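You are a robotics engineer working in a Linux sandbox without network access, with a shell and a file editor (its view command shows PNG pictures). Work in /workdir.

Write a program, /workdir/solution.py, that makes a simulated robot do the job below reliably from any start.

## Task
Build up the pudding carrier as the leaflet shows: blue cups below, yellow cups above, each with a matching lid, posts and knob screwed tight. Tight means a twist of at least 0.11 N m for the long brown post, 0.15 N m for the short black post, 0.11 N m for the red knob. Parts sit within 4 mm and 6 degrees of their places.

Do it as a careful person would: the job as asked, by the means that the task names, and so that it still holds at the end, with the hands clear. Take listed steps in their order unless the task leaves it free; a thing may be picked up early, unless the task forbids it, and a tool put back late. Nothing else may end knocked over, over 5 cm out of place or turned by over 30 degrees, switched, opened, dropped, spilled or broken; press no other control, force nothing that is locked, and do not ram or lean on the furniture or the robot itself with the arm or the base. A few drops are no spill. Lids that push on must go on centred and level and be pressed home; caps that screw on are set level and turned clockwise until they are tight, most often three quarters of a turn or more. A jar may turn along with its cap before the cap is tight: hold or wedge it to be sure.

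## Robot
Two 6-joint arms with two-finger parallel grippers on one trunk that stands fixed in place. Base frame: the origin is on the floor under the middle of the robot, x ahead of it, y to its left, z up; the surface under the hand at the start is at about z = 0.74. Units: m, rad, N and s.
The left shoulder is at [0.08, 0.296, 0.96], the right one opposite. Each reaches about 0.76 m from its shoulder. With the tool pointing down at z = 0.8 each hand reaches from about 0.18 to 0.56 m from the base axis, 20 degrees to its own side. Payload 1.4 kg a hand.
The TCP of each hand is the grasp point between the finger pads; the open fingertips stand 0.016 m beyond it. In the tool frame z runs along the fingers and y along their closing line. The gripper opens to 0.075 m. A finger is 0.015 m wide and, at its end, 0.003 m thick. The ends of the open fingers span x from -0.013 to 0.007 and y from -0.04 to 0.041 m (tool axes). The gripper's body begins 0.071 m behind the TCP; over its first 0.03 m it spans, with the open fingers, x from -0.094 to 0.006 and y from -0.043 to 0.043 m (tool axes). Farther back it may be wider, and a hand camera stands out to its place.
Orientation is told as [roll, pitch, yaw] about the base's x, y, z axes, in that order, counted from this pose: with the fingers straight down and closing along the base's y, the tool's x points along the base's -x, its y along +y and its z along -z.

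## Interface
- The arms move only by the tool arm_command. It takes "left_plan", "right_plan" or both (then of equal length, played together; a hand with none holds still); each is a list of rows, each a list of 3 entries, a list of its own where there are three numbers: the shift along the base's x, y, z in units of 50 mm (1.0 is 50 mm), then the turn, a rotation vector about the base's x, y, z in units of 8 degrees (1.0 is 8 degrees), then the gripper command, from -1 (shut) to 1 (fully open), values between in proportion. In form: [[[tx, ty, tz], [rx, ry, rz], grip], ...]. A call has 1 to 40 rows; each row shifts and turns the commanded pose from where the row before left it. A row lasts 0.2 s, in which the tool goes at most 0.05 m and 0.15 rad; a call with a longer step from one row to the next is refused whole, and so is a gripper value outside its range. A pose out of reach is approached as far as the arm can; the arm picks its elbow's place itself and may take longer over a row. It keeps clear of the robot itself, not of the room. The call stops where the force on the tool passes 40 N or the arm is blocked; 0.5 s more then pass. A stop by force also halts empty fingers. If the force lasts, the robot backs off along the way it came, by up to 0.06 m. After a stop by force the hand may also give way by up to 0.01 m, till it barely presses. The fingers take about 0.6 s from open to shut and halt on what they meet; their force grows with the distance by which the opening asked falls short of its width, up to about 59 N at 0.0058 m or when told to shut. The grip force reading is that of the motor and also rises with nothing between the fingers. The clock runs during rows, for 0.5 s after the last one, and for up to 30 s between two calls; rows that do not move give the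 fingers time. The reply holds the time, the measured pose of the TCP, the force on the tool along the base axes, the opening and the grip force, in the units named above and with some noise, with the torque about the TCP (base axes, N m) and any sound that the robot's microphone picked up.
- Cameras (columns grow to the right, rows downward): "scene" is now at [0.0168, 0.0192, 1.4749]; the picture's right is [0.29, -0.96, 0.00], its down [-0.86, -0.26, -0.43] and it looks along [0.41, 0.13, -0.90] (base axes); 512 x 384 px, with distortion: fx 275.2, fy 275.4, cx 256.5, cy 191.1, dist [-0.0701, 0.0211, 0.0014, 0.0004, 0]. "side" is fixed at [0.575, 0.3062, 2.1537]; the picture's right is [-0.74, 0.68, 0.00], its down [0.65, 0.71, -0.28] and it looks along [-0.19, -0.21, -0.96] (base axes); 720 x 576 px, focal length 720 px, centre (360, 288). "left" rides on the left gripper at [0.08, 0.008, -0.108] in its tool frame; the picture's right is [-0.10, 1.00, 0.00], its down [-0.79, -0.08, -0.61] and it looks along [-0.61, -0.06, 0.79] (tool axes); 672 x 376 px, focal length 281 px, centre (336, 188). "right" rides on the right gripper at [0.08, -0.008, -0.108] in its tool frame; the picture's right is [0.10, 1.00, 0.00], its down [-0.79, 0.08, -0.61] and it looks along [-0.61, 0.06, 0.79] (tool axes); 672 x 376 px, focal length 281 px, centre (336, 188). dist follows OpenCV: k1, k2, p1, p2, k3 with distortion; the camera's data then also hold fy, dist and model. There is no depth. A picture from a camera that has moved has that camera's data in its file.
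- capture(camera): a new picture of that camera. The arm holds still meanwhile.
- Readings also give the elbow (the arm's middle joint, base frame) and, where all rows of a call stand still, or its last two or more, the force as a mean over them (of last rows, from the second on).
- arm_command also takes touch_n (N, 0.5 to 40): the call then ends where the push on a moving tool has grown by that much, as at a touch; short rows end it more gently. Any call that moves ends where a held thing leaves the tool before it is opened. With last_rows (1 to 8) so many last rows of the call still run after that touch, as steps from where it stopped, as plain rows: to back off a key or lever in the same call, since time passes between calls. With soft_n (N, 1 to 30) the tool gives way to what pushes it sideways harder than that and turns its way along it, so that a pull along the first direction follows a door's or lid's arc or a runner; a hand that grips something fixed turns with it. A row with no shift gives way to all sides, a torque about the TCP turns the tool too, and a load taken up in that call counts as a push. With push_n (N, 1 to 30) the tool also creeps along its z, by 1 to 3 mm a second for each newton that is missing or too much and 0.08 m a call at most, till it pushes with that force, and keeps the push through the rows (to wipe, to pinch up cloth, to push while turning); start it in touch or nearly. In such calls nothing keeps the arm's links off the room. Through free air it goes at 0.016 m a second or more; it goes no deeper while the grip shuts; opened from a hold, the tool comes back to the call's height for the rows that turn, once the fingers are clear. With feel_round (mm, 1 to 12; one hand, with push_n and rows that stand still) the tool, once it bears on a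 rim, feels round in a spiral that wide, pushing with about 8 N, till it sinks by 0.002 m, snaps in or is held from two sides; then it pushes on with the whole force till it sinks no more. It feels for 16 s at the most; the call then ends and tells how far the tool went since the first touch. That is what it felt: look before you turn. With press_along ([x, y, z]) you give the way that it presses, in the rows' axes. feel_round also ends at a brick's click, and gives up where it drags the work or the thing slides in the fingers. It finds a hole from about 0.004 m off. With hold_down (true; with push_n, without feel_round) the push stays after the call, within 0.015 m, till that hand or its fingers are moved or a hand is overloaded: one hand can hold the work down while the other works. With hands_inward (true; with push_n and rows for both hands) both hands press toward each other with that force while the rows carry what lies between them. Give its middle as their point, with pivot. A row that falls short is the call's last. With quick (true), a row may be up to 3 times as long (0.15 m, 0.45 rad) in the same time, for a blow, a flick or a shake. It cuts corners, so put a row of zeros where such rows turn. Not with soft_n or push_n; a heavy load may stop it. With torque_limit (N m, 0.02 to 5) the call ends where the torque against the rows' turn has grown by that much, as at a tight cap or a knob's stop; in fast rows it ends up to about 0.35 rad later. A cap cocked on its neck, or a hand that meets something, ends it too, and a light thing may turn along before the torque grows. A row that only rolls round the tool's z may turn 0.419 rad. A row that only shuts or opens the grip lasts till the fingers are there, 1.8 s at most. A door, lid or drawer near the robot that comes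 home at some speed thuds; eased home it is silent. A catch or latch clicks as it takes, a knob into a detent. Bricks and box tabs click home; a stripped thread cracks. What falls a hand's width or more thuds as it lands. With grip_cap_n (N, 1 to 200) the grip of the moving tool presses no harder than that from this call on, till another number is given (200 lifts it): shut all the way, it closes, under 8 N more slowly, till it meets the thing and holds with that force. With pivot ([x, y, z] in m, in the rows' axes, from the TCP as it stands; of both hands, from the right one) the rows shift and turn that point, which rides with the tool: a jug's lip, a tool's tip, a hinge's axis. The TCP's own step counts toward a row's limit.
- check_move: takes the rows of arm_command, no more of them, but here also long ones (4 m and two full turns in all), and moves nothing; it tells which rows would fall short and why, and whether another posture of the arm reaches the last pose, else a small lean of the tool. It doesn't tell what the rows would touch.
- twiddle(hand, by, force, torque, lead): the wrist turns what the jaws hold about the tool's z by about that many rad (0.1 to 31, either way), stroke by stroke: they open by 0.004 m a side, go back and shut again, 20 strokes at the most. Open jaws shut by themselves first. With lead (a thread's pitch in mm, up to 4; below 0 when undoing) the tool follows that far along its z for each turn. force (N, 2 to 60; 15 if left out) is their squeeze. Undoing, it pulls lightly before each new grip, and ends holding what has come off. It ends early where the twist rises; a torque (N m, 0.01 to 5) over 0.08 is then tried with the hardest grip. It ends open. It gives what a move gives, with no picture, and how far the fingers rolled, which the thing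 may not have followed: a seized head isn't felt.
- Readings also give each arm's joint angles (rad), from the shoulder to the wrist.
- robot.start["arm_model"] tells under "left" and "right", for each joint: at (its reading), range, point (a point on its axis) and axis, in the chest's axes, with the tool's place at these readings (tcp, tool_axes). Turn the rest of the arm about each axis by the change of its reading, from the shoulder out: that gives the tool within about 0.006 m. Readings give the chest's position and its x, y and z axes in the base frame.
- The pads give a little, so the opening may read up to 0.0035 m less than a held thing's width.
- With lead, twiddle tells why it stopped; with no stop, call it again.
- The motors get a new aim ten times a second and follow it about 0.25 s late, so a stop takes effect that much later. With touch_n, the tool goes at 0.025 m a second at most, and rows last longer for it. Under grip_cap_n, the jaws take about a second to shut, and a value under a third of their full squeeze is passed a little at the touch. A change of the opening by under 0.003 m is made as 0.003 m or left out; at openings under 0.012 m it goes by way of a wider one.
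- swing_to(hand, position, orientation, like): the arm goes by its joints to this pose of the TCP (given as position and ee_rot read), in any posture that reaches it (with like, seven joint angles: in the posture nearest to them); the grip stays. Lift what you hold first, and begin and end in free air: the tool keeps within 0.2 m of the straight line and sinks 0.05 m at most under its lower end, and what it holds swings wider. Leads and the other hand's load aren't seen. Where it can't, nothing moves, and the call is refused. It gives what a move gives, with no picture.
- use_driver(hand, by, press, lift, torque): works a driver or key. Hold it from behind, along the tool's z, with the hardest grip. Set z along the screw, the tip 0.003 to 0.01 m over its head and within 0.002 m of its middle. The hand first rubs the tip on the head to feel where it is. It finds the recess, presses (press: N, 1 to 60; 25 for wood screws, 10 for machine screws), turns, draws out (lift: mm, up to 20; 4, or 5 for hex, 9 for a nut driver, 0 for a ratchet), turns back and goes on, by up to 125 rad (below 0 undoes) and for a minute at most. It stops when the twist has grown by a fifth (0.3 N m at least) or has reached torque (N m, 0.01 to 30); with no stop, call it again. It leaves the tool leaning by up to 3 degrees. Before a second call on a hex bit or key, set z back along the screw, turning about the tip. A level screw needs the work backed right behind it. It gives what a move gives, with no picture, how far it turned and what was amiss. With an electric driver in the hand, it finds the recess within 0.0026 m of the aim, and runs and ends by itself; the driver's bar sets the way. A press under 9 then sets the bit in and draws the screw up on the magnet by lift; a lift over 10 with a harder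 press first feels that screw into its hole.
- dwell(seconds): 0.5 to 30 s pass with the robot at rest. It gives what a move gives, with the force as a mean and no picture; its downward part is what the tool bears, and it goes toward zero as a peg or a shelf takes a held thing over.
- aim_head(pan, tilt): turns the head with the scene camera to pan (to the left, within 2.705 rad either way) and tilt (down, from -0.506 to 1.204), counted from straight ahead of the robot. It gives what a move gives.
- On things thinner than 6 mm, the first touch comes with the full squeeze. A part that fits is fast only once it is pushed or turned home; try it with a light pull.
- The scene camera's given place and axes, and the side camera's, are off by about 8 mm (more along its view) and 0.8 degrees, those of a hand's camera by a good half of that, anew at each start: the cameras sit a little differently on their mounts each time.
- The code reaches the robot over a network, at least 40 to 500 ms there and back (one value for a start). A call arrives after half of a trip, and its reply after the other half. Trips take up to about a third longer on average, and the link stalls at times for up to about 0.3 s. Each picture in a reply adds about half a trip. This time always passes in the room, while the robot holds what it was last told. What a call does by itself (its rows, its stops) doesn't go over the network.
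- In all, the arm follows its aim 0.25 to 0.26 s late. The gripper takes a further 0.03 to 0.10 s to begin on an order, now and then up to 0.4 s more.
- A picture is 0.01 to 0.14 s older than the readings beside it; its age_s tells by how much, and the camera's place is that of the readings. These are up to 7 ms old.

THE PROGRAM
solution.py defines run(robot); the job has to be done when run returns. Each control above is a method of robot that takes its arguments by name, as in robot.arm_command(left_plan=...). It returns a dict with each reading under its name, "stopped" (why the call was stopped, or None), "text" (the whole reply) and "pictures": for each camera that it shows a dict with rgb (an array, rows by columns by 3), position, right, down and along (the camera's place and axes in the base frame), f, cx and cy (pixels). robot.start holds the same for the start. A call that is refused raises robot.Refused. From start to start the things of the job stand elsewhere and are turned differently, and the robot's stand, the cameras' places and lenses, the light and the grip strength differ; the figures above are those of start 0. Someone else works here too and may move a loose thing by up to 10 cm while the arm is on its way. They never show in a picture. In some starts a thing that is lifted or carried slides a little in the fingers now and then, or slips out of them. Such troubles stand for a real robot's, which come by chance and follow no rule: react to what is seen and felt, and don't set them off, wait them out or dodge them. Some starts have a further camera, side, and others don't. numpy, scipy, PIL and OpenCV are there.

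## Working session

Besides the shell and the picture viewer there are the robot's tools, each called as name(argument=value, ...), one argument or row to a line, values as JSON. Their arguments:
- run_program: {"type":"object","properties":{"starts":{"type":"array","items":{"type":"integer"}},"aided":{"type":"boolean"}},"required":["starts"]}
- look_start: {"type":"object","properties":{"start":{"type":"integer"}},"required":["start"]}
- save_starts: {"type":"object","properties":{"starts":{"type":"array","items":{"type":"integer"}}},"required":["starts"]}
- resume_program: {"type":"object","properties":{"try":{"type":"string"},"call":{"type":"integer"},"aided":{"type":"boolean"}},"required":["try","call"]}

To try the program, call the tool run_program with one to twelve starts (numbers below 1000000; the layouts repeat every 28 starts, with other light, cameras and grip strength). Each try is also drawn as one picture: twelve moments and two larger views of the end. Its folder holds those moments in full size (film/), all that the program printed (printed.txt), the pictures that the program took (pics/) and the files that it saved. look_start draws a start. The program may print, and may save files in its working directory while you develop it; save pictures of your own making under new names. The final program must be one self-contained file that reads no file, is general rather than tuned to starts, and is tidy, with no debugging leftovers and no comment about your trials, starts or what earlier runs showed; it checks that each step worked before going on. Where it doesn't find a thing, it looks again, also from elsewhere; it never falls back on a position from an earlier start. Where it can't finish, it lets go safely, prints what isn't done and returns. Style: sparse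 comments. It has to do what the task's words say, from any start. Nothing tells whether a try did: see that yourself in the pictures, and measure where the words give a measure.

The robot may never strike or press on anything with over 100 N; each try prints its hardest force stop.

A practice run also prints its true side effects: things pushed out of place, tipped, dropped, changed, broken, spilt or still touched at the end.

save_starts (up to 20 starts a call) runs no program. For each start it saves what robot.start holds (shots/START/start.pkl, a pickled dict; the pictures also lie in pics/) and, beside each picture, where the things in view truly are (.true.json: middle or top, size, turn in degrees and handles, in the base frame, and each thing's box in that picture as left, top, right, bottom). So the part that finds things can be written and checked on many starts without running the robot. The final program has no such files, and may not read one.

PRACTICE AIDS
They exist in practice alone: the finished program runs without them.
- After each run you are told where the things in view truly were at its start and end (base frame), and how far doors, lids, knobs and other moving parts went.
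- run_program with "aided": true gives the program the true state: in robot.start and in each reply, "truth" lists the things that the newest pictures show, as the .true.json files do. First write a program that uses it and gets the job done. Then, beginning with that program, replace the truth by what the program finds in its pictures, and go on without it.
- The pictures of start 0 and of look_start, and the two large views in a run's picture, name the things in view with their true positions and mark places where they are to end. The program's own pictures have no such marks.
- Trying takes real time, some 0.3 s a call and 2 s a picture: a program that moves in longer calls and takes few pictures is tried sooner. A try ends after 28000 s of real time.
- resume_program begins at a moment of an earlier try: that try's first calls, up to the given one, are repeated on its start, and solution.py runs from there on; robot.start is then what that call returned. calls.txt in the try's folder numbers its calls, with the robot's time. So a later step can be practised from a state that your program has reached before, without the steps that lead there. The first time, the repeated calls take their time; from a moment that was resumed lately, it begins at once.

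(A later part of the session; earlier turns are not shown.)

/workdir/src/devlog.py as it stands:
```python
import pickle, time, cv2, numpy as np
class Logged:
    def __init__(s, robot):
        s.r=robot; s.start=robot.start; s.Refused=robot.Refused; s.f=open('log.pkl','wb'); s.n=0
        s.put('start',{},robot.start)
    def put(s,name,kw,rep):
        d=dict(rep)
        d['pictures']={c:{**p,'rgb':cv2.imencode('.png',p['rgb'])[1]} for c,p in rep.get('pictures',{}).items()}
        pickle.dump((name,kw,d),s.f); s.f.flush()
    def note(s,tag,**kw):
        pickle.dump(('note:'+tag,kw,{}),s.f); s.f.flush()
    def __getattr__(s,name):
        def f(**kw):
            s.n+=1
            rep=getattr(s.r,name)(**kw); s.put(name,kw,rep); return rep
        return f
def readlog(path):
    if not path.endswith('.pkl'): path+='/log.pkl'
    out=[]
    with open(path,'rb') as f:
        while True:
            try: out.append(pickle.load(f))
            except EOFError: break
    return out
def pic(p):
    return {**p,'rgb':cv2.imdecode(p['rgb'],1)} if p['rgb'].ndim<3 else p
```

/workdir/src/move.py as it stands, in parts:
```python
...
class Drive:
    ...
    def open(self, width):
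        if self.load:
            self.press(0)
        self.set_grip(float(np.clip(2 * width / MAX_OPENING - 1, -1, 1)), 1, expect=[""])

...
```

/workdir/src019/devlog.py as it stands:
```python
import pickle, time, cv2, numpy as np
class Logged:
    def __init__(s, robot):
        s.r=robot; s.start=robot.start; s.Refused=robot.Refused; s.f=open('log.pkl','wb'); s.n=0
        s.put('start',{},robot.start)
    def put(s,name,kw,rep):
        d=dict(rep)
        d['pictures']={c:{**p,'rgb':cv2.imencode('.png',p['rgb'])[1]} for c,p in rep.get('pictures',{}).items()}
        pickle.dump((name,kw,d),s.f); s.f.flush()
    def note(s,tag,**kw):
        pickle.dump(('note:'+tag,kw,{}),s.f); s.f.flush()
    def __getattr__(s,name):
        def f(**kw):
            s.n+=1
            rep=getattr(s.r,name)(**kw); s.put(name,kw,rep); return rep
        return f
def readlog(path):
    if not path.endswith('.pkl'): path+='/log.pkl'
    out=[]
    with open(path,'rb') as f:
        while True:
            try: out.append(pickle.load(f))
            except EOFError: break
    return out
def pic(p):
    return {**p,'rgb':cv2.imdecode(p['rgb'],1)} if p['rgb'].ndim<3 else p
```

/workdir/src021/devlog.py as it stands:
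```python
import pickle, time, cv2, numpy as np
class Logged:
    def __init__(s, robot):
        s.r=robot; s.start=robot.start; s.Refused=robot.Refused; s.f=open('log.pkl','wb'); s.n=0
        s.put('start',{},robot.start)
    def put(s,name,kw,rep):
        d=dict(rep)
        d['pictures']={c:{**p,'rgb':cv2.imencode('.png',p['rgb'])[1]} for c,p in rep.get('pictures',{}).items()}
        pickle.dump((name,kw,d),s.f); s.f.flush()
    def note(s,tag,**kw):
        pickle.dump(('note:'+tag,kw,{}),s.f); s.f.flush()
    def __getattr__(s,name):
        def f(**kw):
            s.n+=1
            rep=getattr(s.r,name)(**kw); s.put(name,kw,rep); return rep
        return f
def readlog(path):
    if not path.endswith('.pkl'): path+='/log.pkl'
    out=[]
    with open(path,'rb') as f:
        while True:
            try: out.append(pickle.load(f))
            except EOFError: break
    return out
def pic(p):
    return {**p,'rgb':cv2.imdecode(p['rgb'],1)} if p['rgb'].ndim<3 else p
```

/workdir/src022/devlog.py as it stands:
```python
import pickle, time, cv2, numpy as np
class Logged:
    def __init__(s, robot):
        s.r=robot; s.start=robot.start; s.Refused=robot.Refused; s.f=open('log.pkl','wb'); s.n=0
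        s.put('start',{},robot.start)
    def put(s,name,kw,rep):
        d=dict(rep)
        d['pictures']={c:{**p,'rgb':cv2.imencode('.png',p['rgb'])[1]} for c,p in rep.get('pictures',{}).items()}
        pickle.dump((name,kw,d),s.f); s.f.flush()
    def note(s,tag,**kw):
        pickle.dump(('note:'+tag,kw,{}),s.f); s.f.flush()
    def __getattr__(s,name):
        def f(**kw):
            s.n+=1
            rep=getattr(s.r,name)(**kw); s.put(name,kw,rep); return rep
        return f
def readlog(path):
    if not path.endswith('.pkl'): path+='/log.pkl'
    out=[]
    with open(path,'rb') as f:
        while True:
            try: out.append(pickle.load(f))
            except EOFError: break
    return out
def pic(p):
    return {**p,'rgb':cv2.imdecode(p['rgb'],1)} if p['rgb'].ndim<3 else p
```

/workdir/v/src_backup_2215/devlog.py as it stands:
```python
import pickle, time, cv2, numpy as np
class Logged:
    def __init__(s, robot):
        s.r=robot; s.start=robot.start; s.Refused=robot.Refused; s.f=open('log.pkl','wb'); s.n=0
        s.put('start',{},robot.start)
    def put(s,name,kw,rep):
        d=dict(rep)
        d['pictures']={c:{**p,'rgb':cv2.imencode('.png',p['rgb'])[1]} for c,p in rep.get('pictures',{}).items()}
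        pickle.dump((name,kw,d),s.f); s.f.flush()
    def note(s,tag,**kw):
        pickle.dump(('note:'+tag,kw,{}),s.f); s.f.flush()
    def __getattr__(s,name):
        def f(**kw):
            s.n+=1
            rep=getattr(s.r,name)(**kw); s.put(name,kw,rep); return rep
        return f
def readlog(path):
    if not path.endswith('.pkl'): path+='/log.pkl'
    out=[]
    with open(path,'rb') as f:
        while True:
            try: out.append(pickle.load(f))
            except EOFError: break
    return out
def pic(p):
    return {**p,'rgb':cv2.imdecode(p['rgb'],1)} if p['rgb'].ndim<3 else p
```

```bash
cd /workdir; for d in runs/023_*; do echo $d; grep -E -B8 "on stud" $d/dev.txt | grep -E "own|in hand|over|on stud|slid" | cut -c1-170; grep -E "stroke 0\.(1[0-9]|2[0-9])" $d/dev.txt | cut -c1-120; done; grep -E "SETBACK|take|stage" runs/023_start2/dev.txt | cut -c1-150
```

```text
runs/023_start10
134|247   own True [   59.      0.7    28.8    -0.5 -1917.2     8.9] [ 1.3  0.6  0.3  6.1 18.2 67.2]
135|247   in hand True 0.68 [   59.7     0.6    27.3    -1.4 -1896.1     8.2] [ 0.8  0.5  0.3  5.8 10.2 67.2]
137|249   own True [   59.6     0.6    27.4    -3.1 -1897.7     9.9] [ 0.7  0.5  0.3  5.5  9.7 67.2]
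138|249   in hand True 0.65 [   59.6     0.6    27.2    -3.3 -1895.3     9.9] [ 0.7  0.5  0.3  5.4  7.9 67.2]
140|251   over [ 0.131 -0.192 -0.865] [ 0.6  0.3  0.4  3.5  8.  67.2] turn [ 0.  -0.5 30.1]
141|253   slid [1.  1.5 3.9] turn [ 0.4 -0.6 30.1]
142|253   own True [   59.6     0.6    27.3    -4.3 -1894.      8.7] [ 1.   0.6  0.4  7.2 17.2 67.2]
143|253   in hand True 0.60 [   59.8     0.6    26.8    -4.  -1885.4     9.5] [ 0.8  0.6  0.4  6.8 10.9 67.2]
143|253   on stud 3.71 [0.7 0.7 3.8] -0.00 [ 0.7  0.4  0.4  5.3 10.9 67.2]
418|767   in hand True 0.78 [    4.4     0.1    24.     11.9 -2958.2    -1.4] [0.4 0.3 0.5 2.2 2.2 4.9]
420|768   own True [    4.4     0.1    24.     12.1 -2958.     -1.8] [0.4 0.3 0.5 1.9 1.9 4.7]
421|768   in hand True 0.81 [    4.4     0.1    24.     12.2 -2958.7    -1.7] [0.4 0.3 0.4 1.9 1.8 4.7]
421|768   over [-0.739 -0.272 -0.632] [0.5 0.3 0.4 1.8 2.  2.9] turn [ 0.097  0.062 -0.085]
422|771   slid [-0.3  0.6 24.2] turn [0.059 0.018 0.013]
423|773   slid [ 0.305 -0.347  0.755] turn [ 0.109 -0.011 -0.121]
424|773   own True [    4.5     0.1    23.8    12.1 -2957.1    -1.3] [0.6 0.4 0.6 3.1 3.3 5.2]
425|773   in hand True 0.81 [    4.4     0.3    24.1    12.6 -2958.6    -1.8] [0.5 0.3 0.5 2.8 2.8 5.2]
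425|773   on stud 0.77 [-0.005  0.174  0.766] 0.08 [1.1 0.8 0.5 2.7 2.9 6. ]
571|1001   own True [   34.2    -0.     40.6 -1522.  -1990.9   570.6] [ 0.6  1.1  0.4 19.5  9.2 68. ]
572|1001   in hand False 0.78 [   34.4    -0.1    40.2 -1519.8 -1987.7   572.7] [ 0.5  0.8  0.4 18.   8.8 68. ]
574|1003   own True [   34.4    -0.1    40.2 -1519.3 -1986.2   573.6] [ 0.5  0.7  0.3 16.2  7.9 68. ]
575|1003   in hand False 0.78 [   34.4    -0.1    40.1 -1519.4 -1986.3   573.3] [ 0.5  0.6  0.3 15.8  7.8 68. ]
578|1007   over [ 0.3 -0.2  2.1] [ 0.5  0.7  0.4 15.8  7.4 68.1] turn [ -0.1   0.1 120.1]
579|1008   slid [0.2 1.6 3.3] turn [ -0.1  -0.3 120. ]
580|1008   own True [   34.8     0.1    40.2 -1513.5 -1980.8   582. ] [ 0.6  1.   0.4 21.1 11.  68. ]
581|1008   in hand False 0.75 [   34.8     0.1    40.3 -1513.6 -1981.    581.9] [ 0.5  0.8  0.4 20.4 10.9 68. ]
581|1008   on stud 3.10 [0.6 0.9 3. ] 0.00 [ 0.5  0.9  0.5 20.4 10.6 68.2]
727|1313   own True [   12.2     0.4    18.1     5.  -2278.6     1.7] [ 1.6  0.4  0.5 21.  35.1  4.7]
728|1313   in hand False 0.75 [   12.9     0.3    16.7     4.7 -2278.8     0.4] [ 1.1  0.4  0.4 20.8 35.1  4.7]
730|1315   own True [   12.8     0.3    16.8     5.  -2283.6     1.1] [ 1.1  0.4  0.4 18.  32.2  4.7]
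731|1315   in hand False 0.76 [   13.1     0.3    16.3     4.8 -2284.6     0.5] [ 0.9  0.4  0.3 17.9 32.1  4.7]
735|1319   over [-0.427 -0.22   0.579] [ 1.   0.5  0.5 17.6 32.1  8.8] turn [-0.2 -0.3 44.9]
736|1320   slid [1.8 0.6 4.7] turn [-0.1 -0.7 44.8]
737|1320   own True [   13.      0.3    16.4     4.9 -2286.5     0.7] [ 1.3  0.5  0.5 21.4 34.2  4.6]
738|1320   in hand False 0.76 [   13.      0.3    16.3     5.  -2286.2     1.3] [ 1.   0.5  0.5 21.1 33.8  4.6]
738|1320   on stud 4.69 [0.9 1.1 4.7] 0.00 [ 1.1  0.5  0.5 20.9 33.9  9.7]
241|473   stroke 0.25  14.4 1449 trip Tz -0.02 F 50 [-163, -179, -4, 113] z 11.6 base [0.8 3.6] -1.4
251|482   stroke 0.25   0.2 1450 trip Tz -0.01 F 50 [-163, -179, -4, 113] z 11.5 base [0.4 2.8] -1.5
261|492   stroke 0.25   0.8 1450 trip Tz -0.01 F 50 [-163, -179, -4, 113] z 11.2 base [0.7 3.1] -1.4
681|1239   stroke 0.20  17.6 1456 trip Tz -0.02 F 50 [-163, 147, -105, 113] z 103.4 base [0.5 5.1] -1.5 tier -0.8
688|1247   stroke 0.20   0.4 1457 trip Tz -0.02 F 50 [-163, 148, -105, 113] z 103.2 base [0.1 4.5] -1.6 tier -0.9
696|1255   stroke 0.20   2.8 1459 trip Tz 0.00 F 50 [-163, 147, -105, 113] z 103.1 base [0.1 4.3] -1.7 tier -0.9
858|1630   stroke 0.16  16.7 2162 trip Tz 0.00 F 29 [-164, 147, -107, -18] z 166.7 base [1.  5.4] -1.8 tier -1.2
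864|1636   stroke 0.16   0.4 2162 trip Tz -0.03 F 29 [-164, 147, -107, -18] z 166.5 base [1.3 5.5] -1.7 tier -1.0
873|1645   stroke 0.16  -0.0 2162 trip Tz -0.02 F 30 [-164, 147, -107, -18] z 166.5 base [1.1 5.1] -1.7 tier -1.1
runs/023_start2
86|207   own True [   30.      1.1    53.6  1917.2 -1911.8  -508. ] [ 0.6  1.   0.8 12.8  5.2  8.4]
87|207   in hand False 0.72 [   30.3     1.1    53.   1918.4 -1912.8  -506.5] [ 0.6  0.8  0.7 12.1  5.2  8.4]
89|209   own True [   30.3     1.     52.9  1917.5 -1911.6  -508.5] [ 0.6  0.8  0.7 10.1  4.6  8.4]
90|209   in hand False 0.72 [   30.4     1.     52.7  1918.  -1912.   -507.9] [0.6 0.7 0.7 9.9 4.6 8.4]
94|213   over [-0.11   0.055  1.033] [0.4 0.7 0.5 9.9 4.  7.2] turn [  0.1  -0.2 -55.2]
95|214   slid [0.6 0.2 3. ] turn [  0.3  -0.1 -55.1]
96|214   own True [   30.5     0.9    52.8  1913.1 -1909.4  -518.6] [ 0.6  1.   0.8 15.1  7.1  8.4]
97|214   in hand False 0.69 [   30.7     0.9    52.3  1915.1 -1911.2  -515.9] [ 0.6  0.8  0.7 13.5  7.1  8.4]
97|214   on stud 3.45 [0.2 0.2 3.4] -0.00 [ 0.4  0.7  0.4 13.4  6.6  7.5]
445|1074   in hand True 0.80 [    9.6    -0.1    21.3  1336.  -2299.1  -360.2] [0.4 0.5 0.5 2.3 2.8 4.7]
447|1076   own True [    9.6    -0.1    21.3  1336.1 -2299.   -360.4] [0.4 0.5 0.4 2.1 2.6 4.5]
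448|1076   in hand True 0.81 [    9.6    -0.1    21.4  1336.5 -2299.5  -360. ] [0.4 0.4 0.4 2.  2.6 4.5]
449|1078   over [-0.487 -0.433  0.494] [0.4 0.6 0.4 1.7 2.  3.3] turn [-0.085 -0.32   0.429]
450|1080   slid [ 0.6  0.1 22.9] turn [ 0.058 -0.123 -0.031]
451|1082   slid [-0.042  0.342  0.334] turn [-0.006 -0.208 -0.081]
452|1082   own True [    9.8    -0.1    21.2  1342.2 -2291.6  -364.9] [0.5 0.7 0.5 3.1 3.5 5.3]
453|1082   in hand True 0.83 [    9.7    -0.1    21.4  1342.  -2292.3  -363.7] [0.4 0.5 0.5 2.7 3.2 5.1]
453|1082   on stud 0.12 [-0.051  0.216  0.116] 0.43 [1.1 1.2 0.4 2.5 2.6 6.4]
626|1343   own True [   52.9    -0.1     8.5    -1.8 -1576.3    12. ] [ 1.1  0.5  0.5  7.3 12.   1.9]
627|1343   in hand True 0.70 [   53.5    -0.      7.5    -1.9 -1576.3    12. ] [ 0.7  0.5  0.4  7.2 10.4  1.9]
629|1345   own True [   53.4    -0.      7.6    -2.2 -1576.9    11.7] [0.7 0.5 0.4 6.5 8.8 1.9]
630|1345   in hand False 0.72 [   53.5    -0.      7.4    -2.2 -1577.4    11.8] [0.6 0.5 0.3 6.5 8.  1.9]
631|1347   over [-0.404 -0.604  0.017] [0.7 0.4 0.5 4.6 8.  6.6] turn [  0.1  -0.3 -54.7]
632|1348   slid [1.  0.1 3.1] turn [  0.1  -0.8 -55.1]
633|1348   own True [   53.1    -0.3     7.4    -5.6 -1566.      8.4] [ 1.   0.6  0.6  9.3 14.4  1.9]
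634|1348   in hand False 0.65 [   53.4    -0.3     7.1    -5.5 -1567.2     8.5] [ 0.8  0.6  0.5  9.2 11.7  1.9]
634|1348   on stud 3.19 [0.1 0.5 3.1] -0.00 [ 0.8  0.6  0.6  8.  11.7  7.8]
770|1642   own True [   10.8    -0.1    24.2   631.8 -2393.9  -231.6] [ 1.1  0.7  0.6 17.7 20.6  7.2]
771|1642   in hand False 0.60 [   11.2    -0.1    23.7   631.  -2388.7  -231.5] [ 0.7  0.6  0.5 17.  18.8  7.2]
773|1644   own True [   11.1    -0.1    23.9   631.7 -2389.2  -230.2] [ 0.7  0.6  0.4 15.  16.5  7.2]
774|1644   in hand False 0.60 [   11.2    -0.1    23.7   632.2 -2389.4  -228.7] [ 0.6  0.5  0.4 14.6 15.6  7.2]
775|1646   over [ 0.435 -0.121  0.235] [ 0.6  0.6  0.4 14.4 15.5 12. ] turn [0.4 0.4 5.2]
776|1647   slid [0.6 0.1 5.6] turn [ 0.3 -0.1  5.1]
777|1647   own True [   11.2    -0.     24.1   635.4 -2392.8  -221.1] [ 1.   0.7  0.6 18.8 20.8  7.2]
778|1647   in hand False 0.62 [   11.4     0.     23.7   637.  -2396.1  -218.2] [ 0.6  0.6  0.5 18.  18.8  7.2]
778|1647   on stud 5.45 [-0.1  0.2  5.4] -0.00 [ 0.7  0.6  0.4 17.8 18.8 12.6]
210|472   stroke 0.25  16.8 1449 trip Tz 0.04 F 56 [-145, 13, -5, 0] z 12.7 base [-0.5  0.9] 0.3
219|482   stroke 0.25  -0.0 1449 trip Tz 0.04 F 56 [-145, 13, -5, 0] z 12.6 base [-0.6  1.2] 0.2
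230|492   stroke 0.25   0.0 1449 trip Tz -0.01 F 56 [-145, 13, -5, 0] z 12.6 base [-0.4  1.1] 0.4
739|1598   stroke 0.20  20.8 1459 trip Tz -0.01 F 56 [-145, 30, 88, 0] z 104.5 base [-0.2  2. ] -0.0 tier -0.2
746|1606   stroke 0.20   0.6 1459 trip Tz -0.07 F 56 [-144, 30, 88, 0] z 104.6 base [0.2 1.4] 0.3 tier 0.1
753|1613   stroke 0.20   0.8 1460 trip Tz -0.08 F 56 [-145, 30, 87, 0] z 104.6 base [-0.2  1.2] 0.1 tier -0.1
939|2020   stroke 0.16   0.9 2145 trip Tz 0.01 F 33 [-145, 30, 86, 19] z 168.7 base [0.7 0.5] 0.3 tier -0.1
946|2029   stroke 0.16   9.4 2154 trip Tz 0.01 F 32 [-145, 30, 86, 9] z 168.7 base [0.7 0.9] 0.2 tier -0.2
954|2040   stroke 0.16   7.7 2162 trip Tz 0.07 F 33 [-145, 30, 85, 2] z 168.6 base [0.7 1.2] 0.3 tier -0.2
961|2047   stroke 0.16   0.4 2162 trip Tz -0.06 F 33 [-145, 30, 85, 2] z 168.7 base [1.7 1.7] 0.4 tier -0.1
969|2060   stroke 0.16  17.1 2179 trip Tz 0.05 F 32 [-145, 30, 69, -14] z 168.7 base [1.4 1.3] 0.4 tier -0.2
34|64 stage blue cup [0.703 0.026 0.767]
34|64 take blue cup left [0.703 0.026 0.767] cost 9.65 tilt 87.12 tool 51.87 [ 0.47  -0.134  0.78 ]
55|124 stage short post [ 0.397 -0.03   0.764]
55|124 take short post left [ 0.397 -0.03   0.764] cost 7.25 tilt 90.75 tool 9.26 [0.42  0.363 0.768]
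73|181 take long post right [0.38  0.056 0.805] cost 0.16 tilt 0.02 tool 29.98 [ 0.521 -0.003  0.767]
231|494 take blue cup right [ 0.375 -0.164  0.775] cost 0.30 tilt 0.04 tool 39.96 [ 0.548 -0.049  0.767]
254|528 take blue cup left [0.508 0.236 0.775] cost 0.28 tilt 0.19 tool 39.81 [0.547 0.045 0.767]
283|604 take blue cup right [ 0.503 -0.163  0.778] cost 0.36 tilt 86.06 tool 26.06 [ 0.466 -0.002  0.767]
305|639 take blue lid right [0.352 0.127 0.767] cost 0.66 tilt 0.10 tool 29.93 [ 0.548 -0.049  0.803]
326|674 take blue lid left [ 0.368 -0.249  0.767] cost 0.78 tilt 0.51 tool 39.66 [0.547 0.045 0.803]
349|731 SETBACK the blue lid can't be gripped where it lies
351|766 SETBACK the blue lid can't be gripped where it lies
353|799 SETBACK the blue lid can't be gripped where it lies
355|834 SETBACK the blue lid can't be gripped where it lies
357|866 SETBACK the blue lid can't be gripped where it lies
359|898 SETBACK the blue lid can't be gripped where it lies
359|898 take blue lid left [0.492 0.387 0.751] cost 15.40 tilt 150.90 tool 46.94 [ 0.388 -0.185  0.775]
378|963 take blue lid left [ 0.39  -0.184  0.767] cost 11.09 tilt 141.29 tool 41.86 [ 0.392 -0.185  0.765]
399|1003 take blue lid right [ 0.401 -0.185  0.775] cost 0.58 tilt 34.74 tool 5.51 [0.467 0.001 0.803]
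403|1013 take blue lid right [ 0.391 -0.185  0.771] cost 0.56 tilt 4.88 tool 15.12 [0.467 0.001 0.803]
430|1052 take tier right [ 0.581 -0.26   0.764] cost 0.66 tilt 0.12 tool 30.10 [ 0.52  -0.001  0.839]
457|1087 take yellow cup right [0.452 0.142 0.775] cost 0.28 tilt 0.23 tool 39.83 [ 0.547 -0.048  0.842]
477|1118 take yellow cup left [0.594 0.34  0.775] cost 0.26 tilt 0.32 tool 39.68 [0.547 0.045 0.844]
500|1151 take yellow cup left [0.621 0.235 0.775] cost 0.14 tilt 0.11 tool 29.91 [ 0.466 -0.001  0.846]
522|1180 take yellow lid right [ 0.343 -0.379  0.767] cost 0.66 tilt 0.07 tool 30.00 [ 0.546 -0.048  0.878]
546|1218 take yellow lid left [0.401 0.235 0.767] cost 0.66 tilt 0.18 tool 29.82 [0.546 0.046 0.878]
570|1256 take yellow lid left [0.328 0.321 0.76 ] cost 0.90 tilt 30.42 tool 32.51 [ 0.466 -0.002  0.878]
595|1296 take short post left [0.42  0.328 0.766] cost 1.28 tilt 91.87 tool 2.52 [ 0.521 -0.001  0.859]
604|1313 SETBACK the left arm stopped: stopped in row 3 (left hand): the held thing left the tool; the commanded pose is now the measured one
614|1322 take short post left [0.417 0.323 0.765] cost 1.35 tilt 91.94 tool 1.94 [ 0.521 -0.001  0.859]
754|1615 take knob right [ 0.365 -0.088  0.766] cost 0.78 tilt 0.26 tool 39.74 [ 0.521 -0.002  0.923]
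```

```bash
cd /workdir; cat > t_th.py <<'EOF'
import sys; sys.path.insert(0,'src')
from devlog import *
import glob
for d in sorted(sum((glob.glob('runs/%s*'%a) for a in sys.argv[1:]),[])):
    L=[(n,k,r) for n,k,r in readlog(d) if not n.startswith('note')]
    names={'long':'long brown post','short':'short black post','knob':'red knob'}
    cur={k:None for k in names}; tot={k:0 for k in names}; out={k:[] for k in names}; pend=None
    for i,(n,k,r) in enumerate(L):
        tr={t['name']:t for t in r.get('truth') or []}
        for key,nm in names.items():
            if nm in tr and tr[nm]['tilt']<3:
                y=tr[nm]['yaw']
                if cur[key] is not None and out[key]: tot[key]+=(cur[key]-y+40)%360-40
                cur[key]=y
        if pend and 'truth' in r and n=='capture':
            out[pend[0]].append((pend[1],dict(tot))); pend=None
        if 'torque_limit' in k:
            h='left' if 'left_plan' in k else 'right'; z=r[h+'_position'][2]; key='long' if z<.86 else 'short' if z<.925 else 'knob'
            if not out[key]: out[key].append((None,dict(tot)))
            pend=key,(k['torque_limit'],bool(r['stopped']))
    print(d)
    for key,below in (('long',None),('short','long'),('knob','short')):
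        o=out[key]
        if o: print('  ',key,' '.join('%.2f%s:%.0f'%(a[0],'*' if a[1] else '',t[key]-(t[below]-o[0][1][below] if below else 0))+('(%+.0f)'%(t[below]-o[0][1][below]) if below and abs(t[below]-o[0][1][below])>2 else '') for a,t in o[1:] if t[key]>(2100 if key=='knob' else 1380)))
EOF
python t_th.py 022 023
```

```text
runs/022_start0
   long 
   short 
   knob 
runs/022_start1
   long 
   short 
   knob 
runs/022_start10
   long 
   short 
runs/022_start14
   long 
   short 
   knob 0.07*:1307(+849) 0.07*:1311(+849) 0.16*:1316(+849) 0.16*:1325(+852)
runs/022_start2
   long 
runs/022_start22
   long 
   short 
   knob 
runs/022_start25
   long 
   short 
   knob 
runs/022_start5
   long 
   short 
   knob 0.07:927(+1220) 0.07:1042(+1220) 0.07:1157(+1220) 0.07*:1242(+1220) 0.07*:1243(+1220) 0.16*:1245(+1220) 0.16*:1246(+1220)
runs/023_start10
   long 
   short 
   knob 0.07*:979(+1161) 0.07*:983(+1161) 0.16*:998(+1163) 0.16*:998(+1163) 0.16*:998(+1163)
runs/023_start2
   long 
   short 
   knob 
```

```bash
cd /workdir && cat > t_th.py <<'EOF'
import sys; sys.path.insert(0,'src')
from devlog import *
import glob
names={'long':'long brown post','short':'short black post','knob':'red knob'}
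for d in sorted(sum((glob.glob('runs/%s*'%a) for a in sys.argv[1:]),[])):
    L=[(n,k,r) for n,k,r in readlog(d) if not n.startswith('note')]
    starts=[(int(l.split('|')[0]),l.split()[2]) for l in open(d+'/dev.txt') if l.split()[1:2]==['screw']]
    cur={}; tot={k:0 for k in names}; out={}; pend=None; zero={}
    for i,(n,k,r) in enumerate(L):
        if 'torque_limit' in k:
            key=[s for c,s in starts if c<=i][-1]; h='left' if 'left_plan' in k else 'right'
            if key not in out: out[key]=[]; zero[key]=dict(tot)
            pend=key,(k['torque_limit'],bool(r['stopped']))
        tr={t['name']:t for t in r.get('truth') or []}
        for key,nm in names.items():
            if nm in tr:
                y=tr[nm]['yaw']
                if key in cur: tot[key]+=(cur[key]-y+40)%360-40
                cur[key]=y
        if pend and n=='capture':
            out[pend[0]].append((pend[1],{k:tot[k]-zero[pend[0]][k] for k in tot})); pend=None
    print(d)
    for key,below in (('long',None),('short','long'),('knob','short')):
        if key in out: print('  ',key,' '.join('%.2f%s:%.0f'%(a[0],'*' if a[1] else '',t[key]-(t[below] if below else 0))+('(%+.0f)'%t[below] if below and abs(t[below])>2 else '') for a,t in out[key] if t[key]>(2100 if key=='knob' else 1380)))
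EOF
python t_th.py 022 023
```

```text
runs/022_start0
   long 0.07*:1423 0.07*:1427 0.25*:1442 0.25*:1442
   short 0.07*:1441 0.07*:1449 0.20*:1456 0.20*:1458
   knob 0.07*:2147 0.07*:2149 0.16*:2160 0.16*:2160
runs/022_start1
   long 0.07*:1422 0.07*:1425 0.25*:1439 0.25*:1439
   short 0.07:1411 0.07*:1431 0.07*:1434 0.20*:1450 0.20*:1452
   knob 0.16:2106 0.07*:2127 0.07*:2143 0.15*:2154 0.15*:2154
runs/022_start10
   long 0.07*:1398 0.07*:1428 0.07*:1430 0.25*:1441 0.25*:1441
   short 0.07*:1441 0.07*:1443 0.20:1458 0.07*:1458 0.07*:1458 0.18*:1458 0.18*:1458
runs/022_start14
   long 0.07:1414 0.07*:1423 0.07*:1434 0.25*:1442 0.25*:1443
   short 0.07*:1455 0.07*:1458 0.20*:1474 0.20*:1475
   knob 0.07*:2157 0.07*:2161 0.16*:2166 0.16*:2175(+3)
runs/022_start2
   long 0.07:1387 0.07*:1423 0.07*:1432 0.25*:1440 0.25*:1440
runs/022_start22
   long 0.07*:1426 0.07*:1430 0.25*:1440 0.25*:1440
   short 0.07*:1446 0.07*:1446 0.20*:1448 0.20*:1455
   knob 0.07:2156 0.07*:2159 0.07*:2162 0.16*:2175 0.16*:2176
runs/022_start25
   long 0.07*:1426 0.07*:1425 0.25*:1441 0.25*:1441
   short 0.07*:1437 0.07*:1440 0.20:1457 0.07*:1457 0.07*:1457 0.18*:1457 0.18*:1458
   knob 0.07:2112 0.07*:2139 0.07*:2141 0.16*:2160 0.16*:2160
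runs/022_start5
   long 0.07*:1430 0.07*:1430 0.25*:1442 0.25*:1442
   short 0.07:1432 0.07*:1438 0.07*:1444 0.20*:1458 0.20*:1459
   knob 0.07*:2152 0.07*:2153 0.16*:2155 0.16*:2156
runs/023_start10
   long 0.07*:1424 0.07*:1428 0.25*:1441 0.25*:1441 0.25*:1441
   short 0.07*:1437 0.07*:1442 0.20*:1460 0.20*:1460 0.20*:1460
   knob 0.07*:2141 0.07*:2145 0.16*:2160 0.16*:2160 0.16*:2160
runs/023_start2
   long 0.07*:1422 0.07*:1424 0.25*:1440 0.25*:1440 0.25*:1440
   short 0.07*:1430 0.07*:1435 0.20*:1456 0.20*:1457 0.20*:1457
   knob 0.07*:2144 0.16*:2144 0.16*:2154 0.16*:2160 0.16*:2160 0.16*:2160(+18)
```

```bash
cd /workdir && ls runs | tr '\n' ' '; python t_th.py 017 018 019 020 021 2>&1 | tail -40
```

```text
runs/017_start0
   long 0.06*:1424 0.15*:1432 0.15*:1433
runs/017_start15
   long 0.06*:1426 0.15:1441 0.06*:1441 0.15*:1441 0.15*:1441
runs/017_start18
runs/017_start2
   long 0.06*:1420 0.15*:1421 0.15*:1426
   short 0.06*:1437 0.19*:1450(+6) 0.19*:1452(+8)
   knob 0.06:2110 0.06*:2137 0.15:2157 0.06*:2159(+3) 0.15*:2161(+3) 0.15*:2161(+6)
runs/018_start15
runs/019_start0
   long 0.06*:1423 0.07*:1431 0.10*:1432 0.13*:1432 0.16*:1434 0.19*:1441 0.22*:1447
runs/019_start12
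   long 
   short 0.13:1200(+182)
   knob 0.06:1930(+257) 0.06:2078(+257) 0.06*:2090(+257) 0.07:2107(+257) 0.06*:2140(+277) 0.07:2144(+289) 0.06*:2146(+289) 0.07*:2146(+291) 0.10*:2146(+292) 0.13*:2149(+298) 0.16*:2150(+298) 0.19:2155(+307)
runs/019_start15
   long 
runs/019_start18
   long 0.06*:1422 0.07*:1436 0.10*:1439 0.13*:1440 0.16*:1443
   short 0.06:1425 0.06*:1440 0.07*:1443 0.10*:1444 0.13*:1446 0.16*:1449 0.19*:1454 0.22*:1464(+4)
   knob 
runs/019_start20
   long 
   short 0.06:1380(+116) 0.06*:1437(+125) 0.07*:1438(+126) 0.10*:1439(+126) 0.13*:1440(+127) 0.16:1448(+135)
   knob 
runs/019_start25
   long 0.06*:1427 0.07*:1428 0.10*:1433 0.13*:1434 0.16*:1437 0.19*:1449
runs/019_start6
   long 0.06*:1421 0.07*:1422 0.10*:1428 0.13*:1429 0.16*:1431 0.19*:1434 0.22*:1447
runs/019_start9
   long 0.06*:1423 0.07*:1424 0.10*:1429 0.13*:1430 0.16*:1430 0.19*:1441 0.22*:1446
   short 0.06*:1437 0.07*:1438 0.10*:1442 0.13*:1454 0.16*:1455 0.19*:1457 0.22*:1457 0.26*:1461 0.30*:1469
   knob 0.06*:2138 0.07*:2140 0.10*:2141 0.13*:2148 0.16*:2148 0.19*:2149 0.22*:2157 0.26*:2157 0.30*:2157
Traceback (most recent call last):
  File "/workdir/t_th.py", line 7, in <module>
    starts=[(int(l.split('|')[0]),l.split()[2]) for l in open(d+'/dev.txt') if l.split()[1:2]==['screw']]
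                                                         ~~~~^^^^^^^^^^^^^^
FileNotFoundError: [Errno 2] No such file or directory: 'runs/020_start25/dev.txt'
```

```bash
cd /workdir && cat t_tt.py | head -30; python t_tt.py 023_start2 1 430 "blue cup lid" | cut -c1-200 | tail -40; sed -n '/^34[0-9]|/,/^430|/p' runs/023_start2/dev.txt | cut -c1-170 | head -50
```

```text
import sys; sys.path.insert(0,'src')
from devlog import *
L=[x for x in readlog('runs/'+sys.argv[1]) if not x[0].startswith('note')]; last=None
for n in range(int(sys.argv[2]),min(int(sys.argv[3])+1,len(L))):
    d=L[n][2]
    if d.get('truth'):
        s=' '.join('%s(%.0f %.0f %.0f t%d)'%(t['name'][:1]+t['name'].split()[-1][:1],*(np.array(t['centre'])*1000),t['tilt']) for t in d['truth'] if any(k in t['name'] for k in sys.argv[4:]))
        if s!=last: print(n,s)
        last=s
321 bl(500 394 761 t30) bl(556 -46 826 t2) bl(376 -246 767 t0)
322 bl(500 394 761 t30) bl(557 -44 816 t1) bl(376 -246 767 t0)
323 bl(500 394 761 t30) bl(557 -44 817 t1) bl(376 -246 767 t0)
324 bl(500 394 761 t30) bl(557 -44 816 t0) bl(376 -246 767 t0)
334 bl(500 394 761 t30) bl(557 -44 816 t0) bl(375 -246 767 t0)
335 bl(500 394 761 t30) bl(557 -44 816 t0) bl(374 -244 794 t1)
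336 bl(500 394 761 t30) bl(557 -44 816 t0) bl(373 -244 794 t1)
337 bl(500 394 761 t30) bl(557 -44 816 t0) bl(552 50 845 t2)
339 bl(500 394 761 t30) bl(557 -44 816 t0) bl(553 47 828 t3)
341 bl(500 394 761 t30) bl(557 -44 816 t0) bl(553 48 824 t3)
342 bl(500 394 761 t30) bl(557 -44 816 t0) bl(554 47 824 t2)
343 bl(500 394 761 t30) bl(557 -44 816 t0) bl(554 45 817 t2)
345 bl(500 394 761 t30) bl(557 -44 816 t0) bl(554 45 816 t0)
366 bl(500 394 761 t29) bl(557 -44 816 t0) bl(554 45 816 t0)
367 bl(499 394 795 t30) bl(557 -44 816 t0) bl(554 45 816 t0)
369 bl(395 84 829 t120) bl(557 -44 816 t0) bl(554 45 816 t0)
370 bl(399 -182 797 t120) bl(557 -44 816 t0) bl(554 45 816 t0)
372 bl(397 -180 776 t120) bl(557 -44 816 t0) bl(554 45 816 t0)
374 bl(397 -183 775 t121) bl(557 -44 816 t0) bl(554 45 816 t0)
375 bl(398 -183 775 t121) bl(557 -44 816 t0) bl(554 45 816 t0)
376 bl(395 -186 769 t139) bl(557 -44 816 t0) bl(554 45 816 t0)
377 bl(396 -183 769 t139) bl(557 -44 816 t0) bl(554 45 816 t0)
384 bl(397 -183 769 t139) bl(557 -44 816 t0) bl(554 45 816 t0)
388 bl(397 -182 769 t139) bl(557 -44 816 t0) bl(554 45 816 t0)
389 bl(396 -179 798 t138) bl(557 -44 816 t0) bl(554 45 816 t0)
390 bl(396 -180 800 t138) bl(557 -44 816 t0) bl(554 45 816 t0)
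391 bl(405 -179 793 t34) bl(557 -44 816 t0) bl(554 45 816 t0)
393 bl(406 -181 783 t33) bl(557 -44 816 t0) bl(554 45 816 t0)
395 bl(407 -184 776 t33) bl(557 -44 816 t0) bl(554 45 816 t0)
397 bl(399 -183 767 t0) bl(557 -44 816 t0) bl(554 45 816 t0)
410 bl(399 -182 767 t0) bl(557 -44 816 t0) bl(554 45 816 t0)
411 bl(397 -183 800 t0) bl(557 -44 816 t0) bl(554 45 816 t0)
413 bl(476 -1 842 t2) bl(557 -44 816 t0) bl(554 45 816 t0)
415 bl(474 1 826 t1) bl(557 -44 816 t0) bl(554 45 816 t0)
417 bl(473 2 822 t1) bl(557 -44 816 t0) bl(554 45 816 t0)
418 bl(472 1 823 t2) bl(557 -44 816 t0) bl(554 45 816 t0)
419 bl(475 2 825 t1) bl(557 -44 816 t0) bl(554 45 816 t0)
420 bl(475 2 816 t1) bl(557 -44 816 t0) bl(554 45 816 t0)
421 bl(475 1 817 t1) bl(557 -44 816 t0) bl(554 45 816 t0)
422 bl(474 1 816 t0) bl(557 -44 816 t0) bl(554 45 816 t0)
340|702   in hand True 0.60 [   13.6    -0.6    26.8 -1268.6 -2194.    416.9] [0.5 0.9 0.6 8.3 8.9 7.7]
342|704   over [ 0.1 -0.8  2.1]
343|705   down [ 0.428 -0.417  0.355]
347|709   set blue lid True 0.88 [1.5 0.1 1.2 0. ] [-0.426 -1.438  0.083]
347|709 checkpoint 
349|731 SETBACK the blue lid can't be gripped where it lies
351|766 SETBACK the blue lid can't be gripped where it lies
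353|799 SETBACK the blue lid can't be gripped where it lies
355|834 SETBACK the blue lid can't be gripped where it lies
357|866 SETBACK the blue lid can't be gripped where it lies
359|898 SETBACK the blue lid can't be gripped where it lies
359|898 take blue lid left [0.492 0.387 0.751] cost 15.40 tilt 150.90 tool 46.94 [ 0.388 -0.185  0.775]
366|940   closed 54.10 left [-0.236 -0.322 -0.413]
368|941   in hand False 0.80 [  -4.4   -0.1   -2.2 1876.   110.3 2400.1] [ 1.3  1.3  1.3 40.9 40.6  5.9]
371|955   in hand False 0.80 [  -4.4   -0.1   -2.2 1876.2  110.4 2400. ] [ 1.3  1.3  1.3 40.9 40.6  5.8]
373|957   in hand False 0.80 [  -4.4   -0.1   -2.2 1876.2  110.4 2400. ] [ 1.3  1.3  1.3 40.9 40.6  5.8]
374|958   down [1.157 0.259 0.3  ]
378|963 take blue lid left [ 0.39  -0.184  0.767] cost 11.09 tilt 141.29 tool 41.86 [ 0.392 -0.185  0.765]
388|986   closed 15.20 left [-1.   0.9 -2.7]
390|987   in hand True 0.78 [   19.9    -0.2     8.4  -365.  -1391.    434.9] [ 1.   0.8  1.  11.7 11.5  5.3]
392|995   in hand True 0.65 [   20.1    -0.2     8.3  -362.8 -1385.8   436.5] [0.9 0.7 0.8 9.7 8.8 5.2]
394|997   in hand True 0.62 [   20.     -0.2     8.4  -363.7 -1384.    435.8] [0.8 0.6 0.8 8.5 7.9 5.2]
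395|999   down [ 0.809 -0.494 -0.678]
399|1003 take blue lid right [ 0.401 -0.185  0.775] cost 0.58 tilt 34.74 tool 5.51 [0.467 0.001 0.803]
403|1013 take blue lid right [ 0.391 -0.185  0.771] cost 0.56 tilt 4.88 tool 15.12 [0.467 0.001 0.803]
410|1023   closed 14.70 left [ 0.444 -1.132 -0.401]
412|1024   in hand True 0.90 [    7.4    -0.2    29.9  -360.5 -2783.5    54.5] [ 1.   0.5  0.9 10.9 13.3 79.8]
414|1028   in hand True 0.89 [    7.3    -0.3    29.9  -361.2 -2787.2    51.7] [ 0.9  0.4  0.8  8.3 10.  79.8]
416|1029   in hand True 0.85 [    7.3    -0.3    29.9  -360.6 -2787.2    51.5] [ 0.8  0.4  0.8  7.1  8.5 79.8]
419|1032   over [-0.545 -0.889  1.243]
420|1034   down [ 1.019 -0.274  0.451]
424|1038   set blue lid True 0.85 [ 0.4 -0.   0.6  0. ] [ 0.256 -0.307 -0.027]
424|1038 checkpoint 
430|1052 inspect [('long post', 0, 0, [0.1, -0.3, 0.1, 0.0]), ('blue cup', 0, 3, [1.5, -0.2, 0.1, 0.0]), ('blue cup', 0, 28, [0.8, -0.2, 0.1, 0.0]), ('blue cup', 0, 0, [1
```

```bash
cd /workdir && ls runs/023_start2/o | awk -F. '$1>=347 && $1<=368' | tr '\n' ' '; cat m.py m2.py | head -30; python m.py 023_start2 3 0.7 349 351 353 355 357 359 362 364 368
```

```text
0347.jpg 0349.jpg 0351.jpg 0353.jpg 0355.jpg 0357.jpg 0359.jpg 0362.jpg 0364.jpg 0368.jpg import sys,cv2,numpy as np
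# m.py run cols scale n n n ... -> v/m.png montage of overlays
run,cols,sc=sys.argv[1],int(sys.argv[2]),float(sys.argv[3]); ims=[]
for n in sys.argv[4:]:
    r=run
    if ':' in n: r,n=n.split(':')
    im=cv2.imread('runs/%s/o/%04d.jpg'%(r,int(n))); im=cv2.resize(im,(int(672*sc),int(376*sc)),interpolation=cv2.INTER_AREA if sc<1 else cv2.INTER_CUBIC); cv2.putText(im,n,(4,16),0,.55,(255,255,255),2); ims.append(im)
while len(ims)%cols: ims.append(0*ims[0])
cv2.imwrite('v/m.png',np.vstack([np.hstack(ims[i:i+cols]) for i in range(0,len(ims),cols)]))
import sys,cv2,numpy as np
# m2.py run cols scale x0 y0 x1 y1 n n ... cropped overlays
run,cols,sc=sys.argv[1],int(sys.argv[2]),float(sys.argv[3]); x0,y0,x1,y1=map(int,sys.argv[4:8]); ims=[]
for n in sys.argv[8:]:
    r=run
    if ':' in n: r,n=n.split(':')
    im=cv2.resize(cv2.imread('runs/%s/o/%04d.jpg'%(r,int(n))),(672,376))[y0:y1,x0:x1]; im=cv2.resize(im,None,fx=sc,fy=sc,interpolation=cv2.INTER_CUBIC); cv2.putText(im,n,(4,16),0,.55,(255,255,255),2); ims.append(im)
while len(ims)%cols: ims.append(0*ims[0])
cv2.imwrite('v/m.png',np.vstack([np.hstack(ims[i:i+cols]) for i in range(0,len(ims),cols)]))
```

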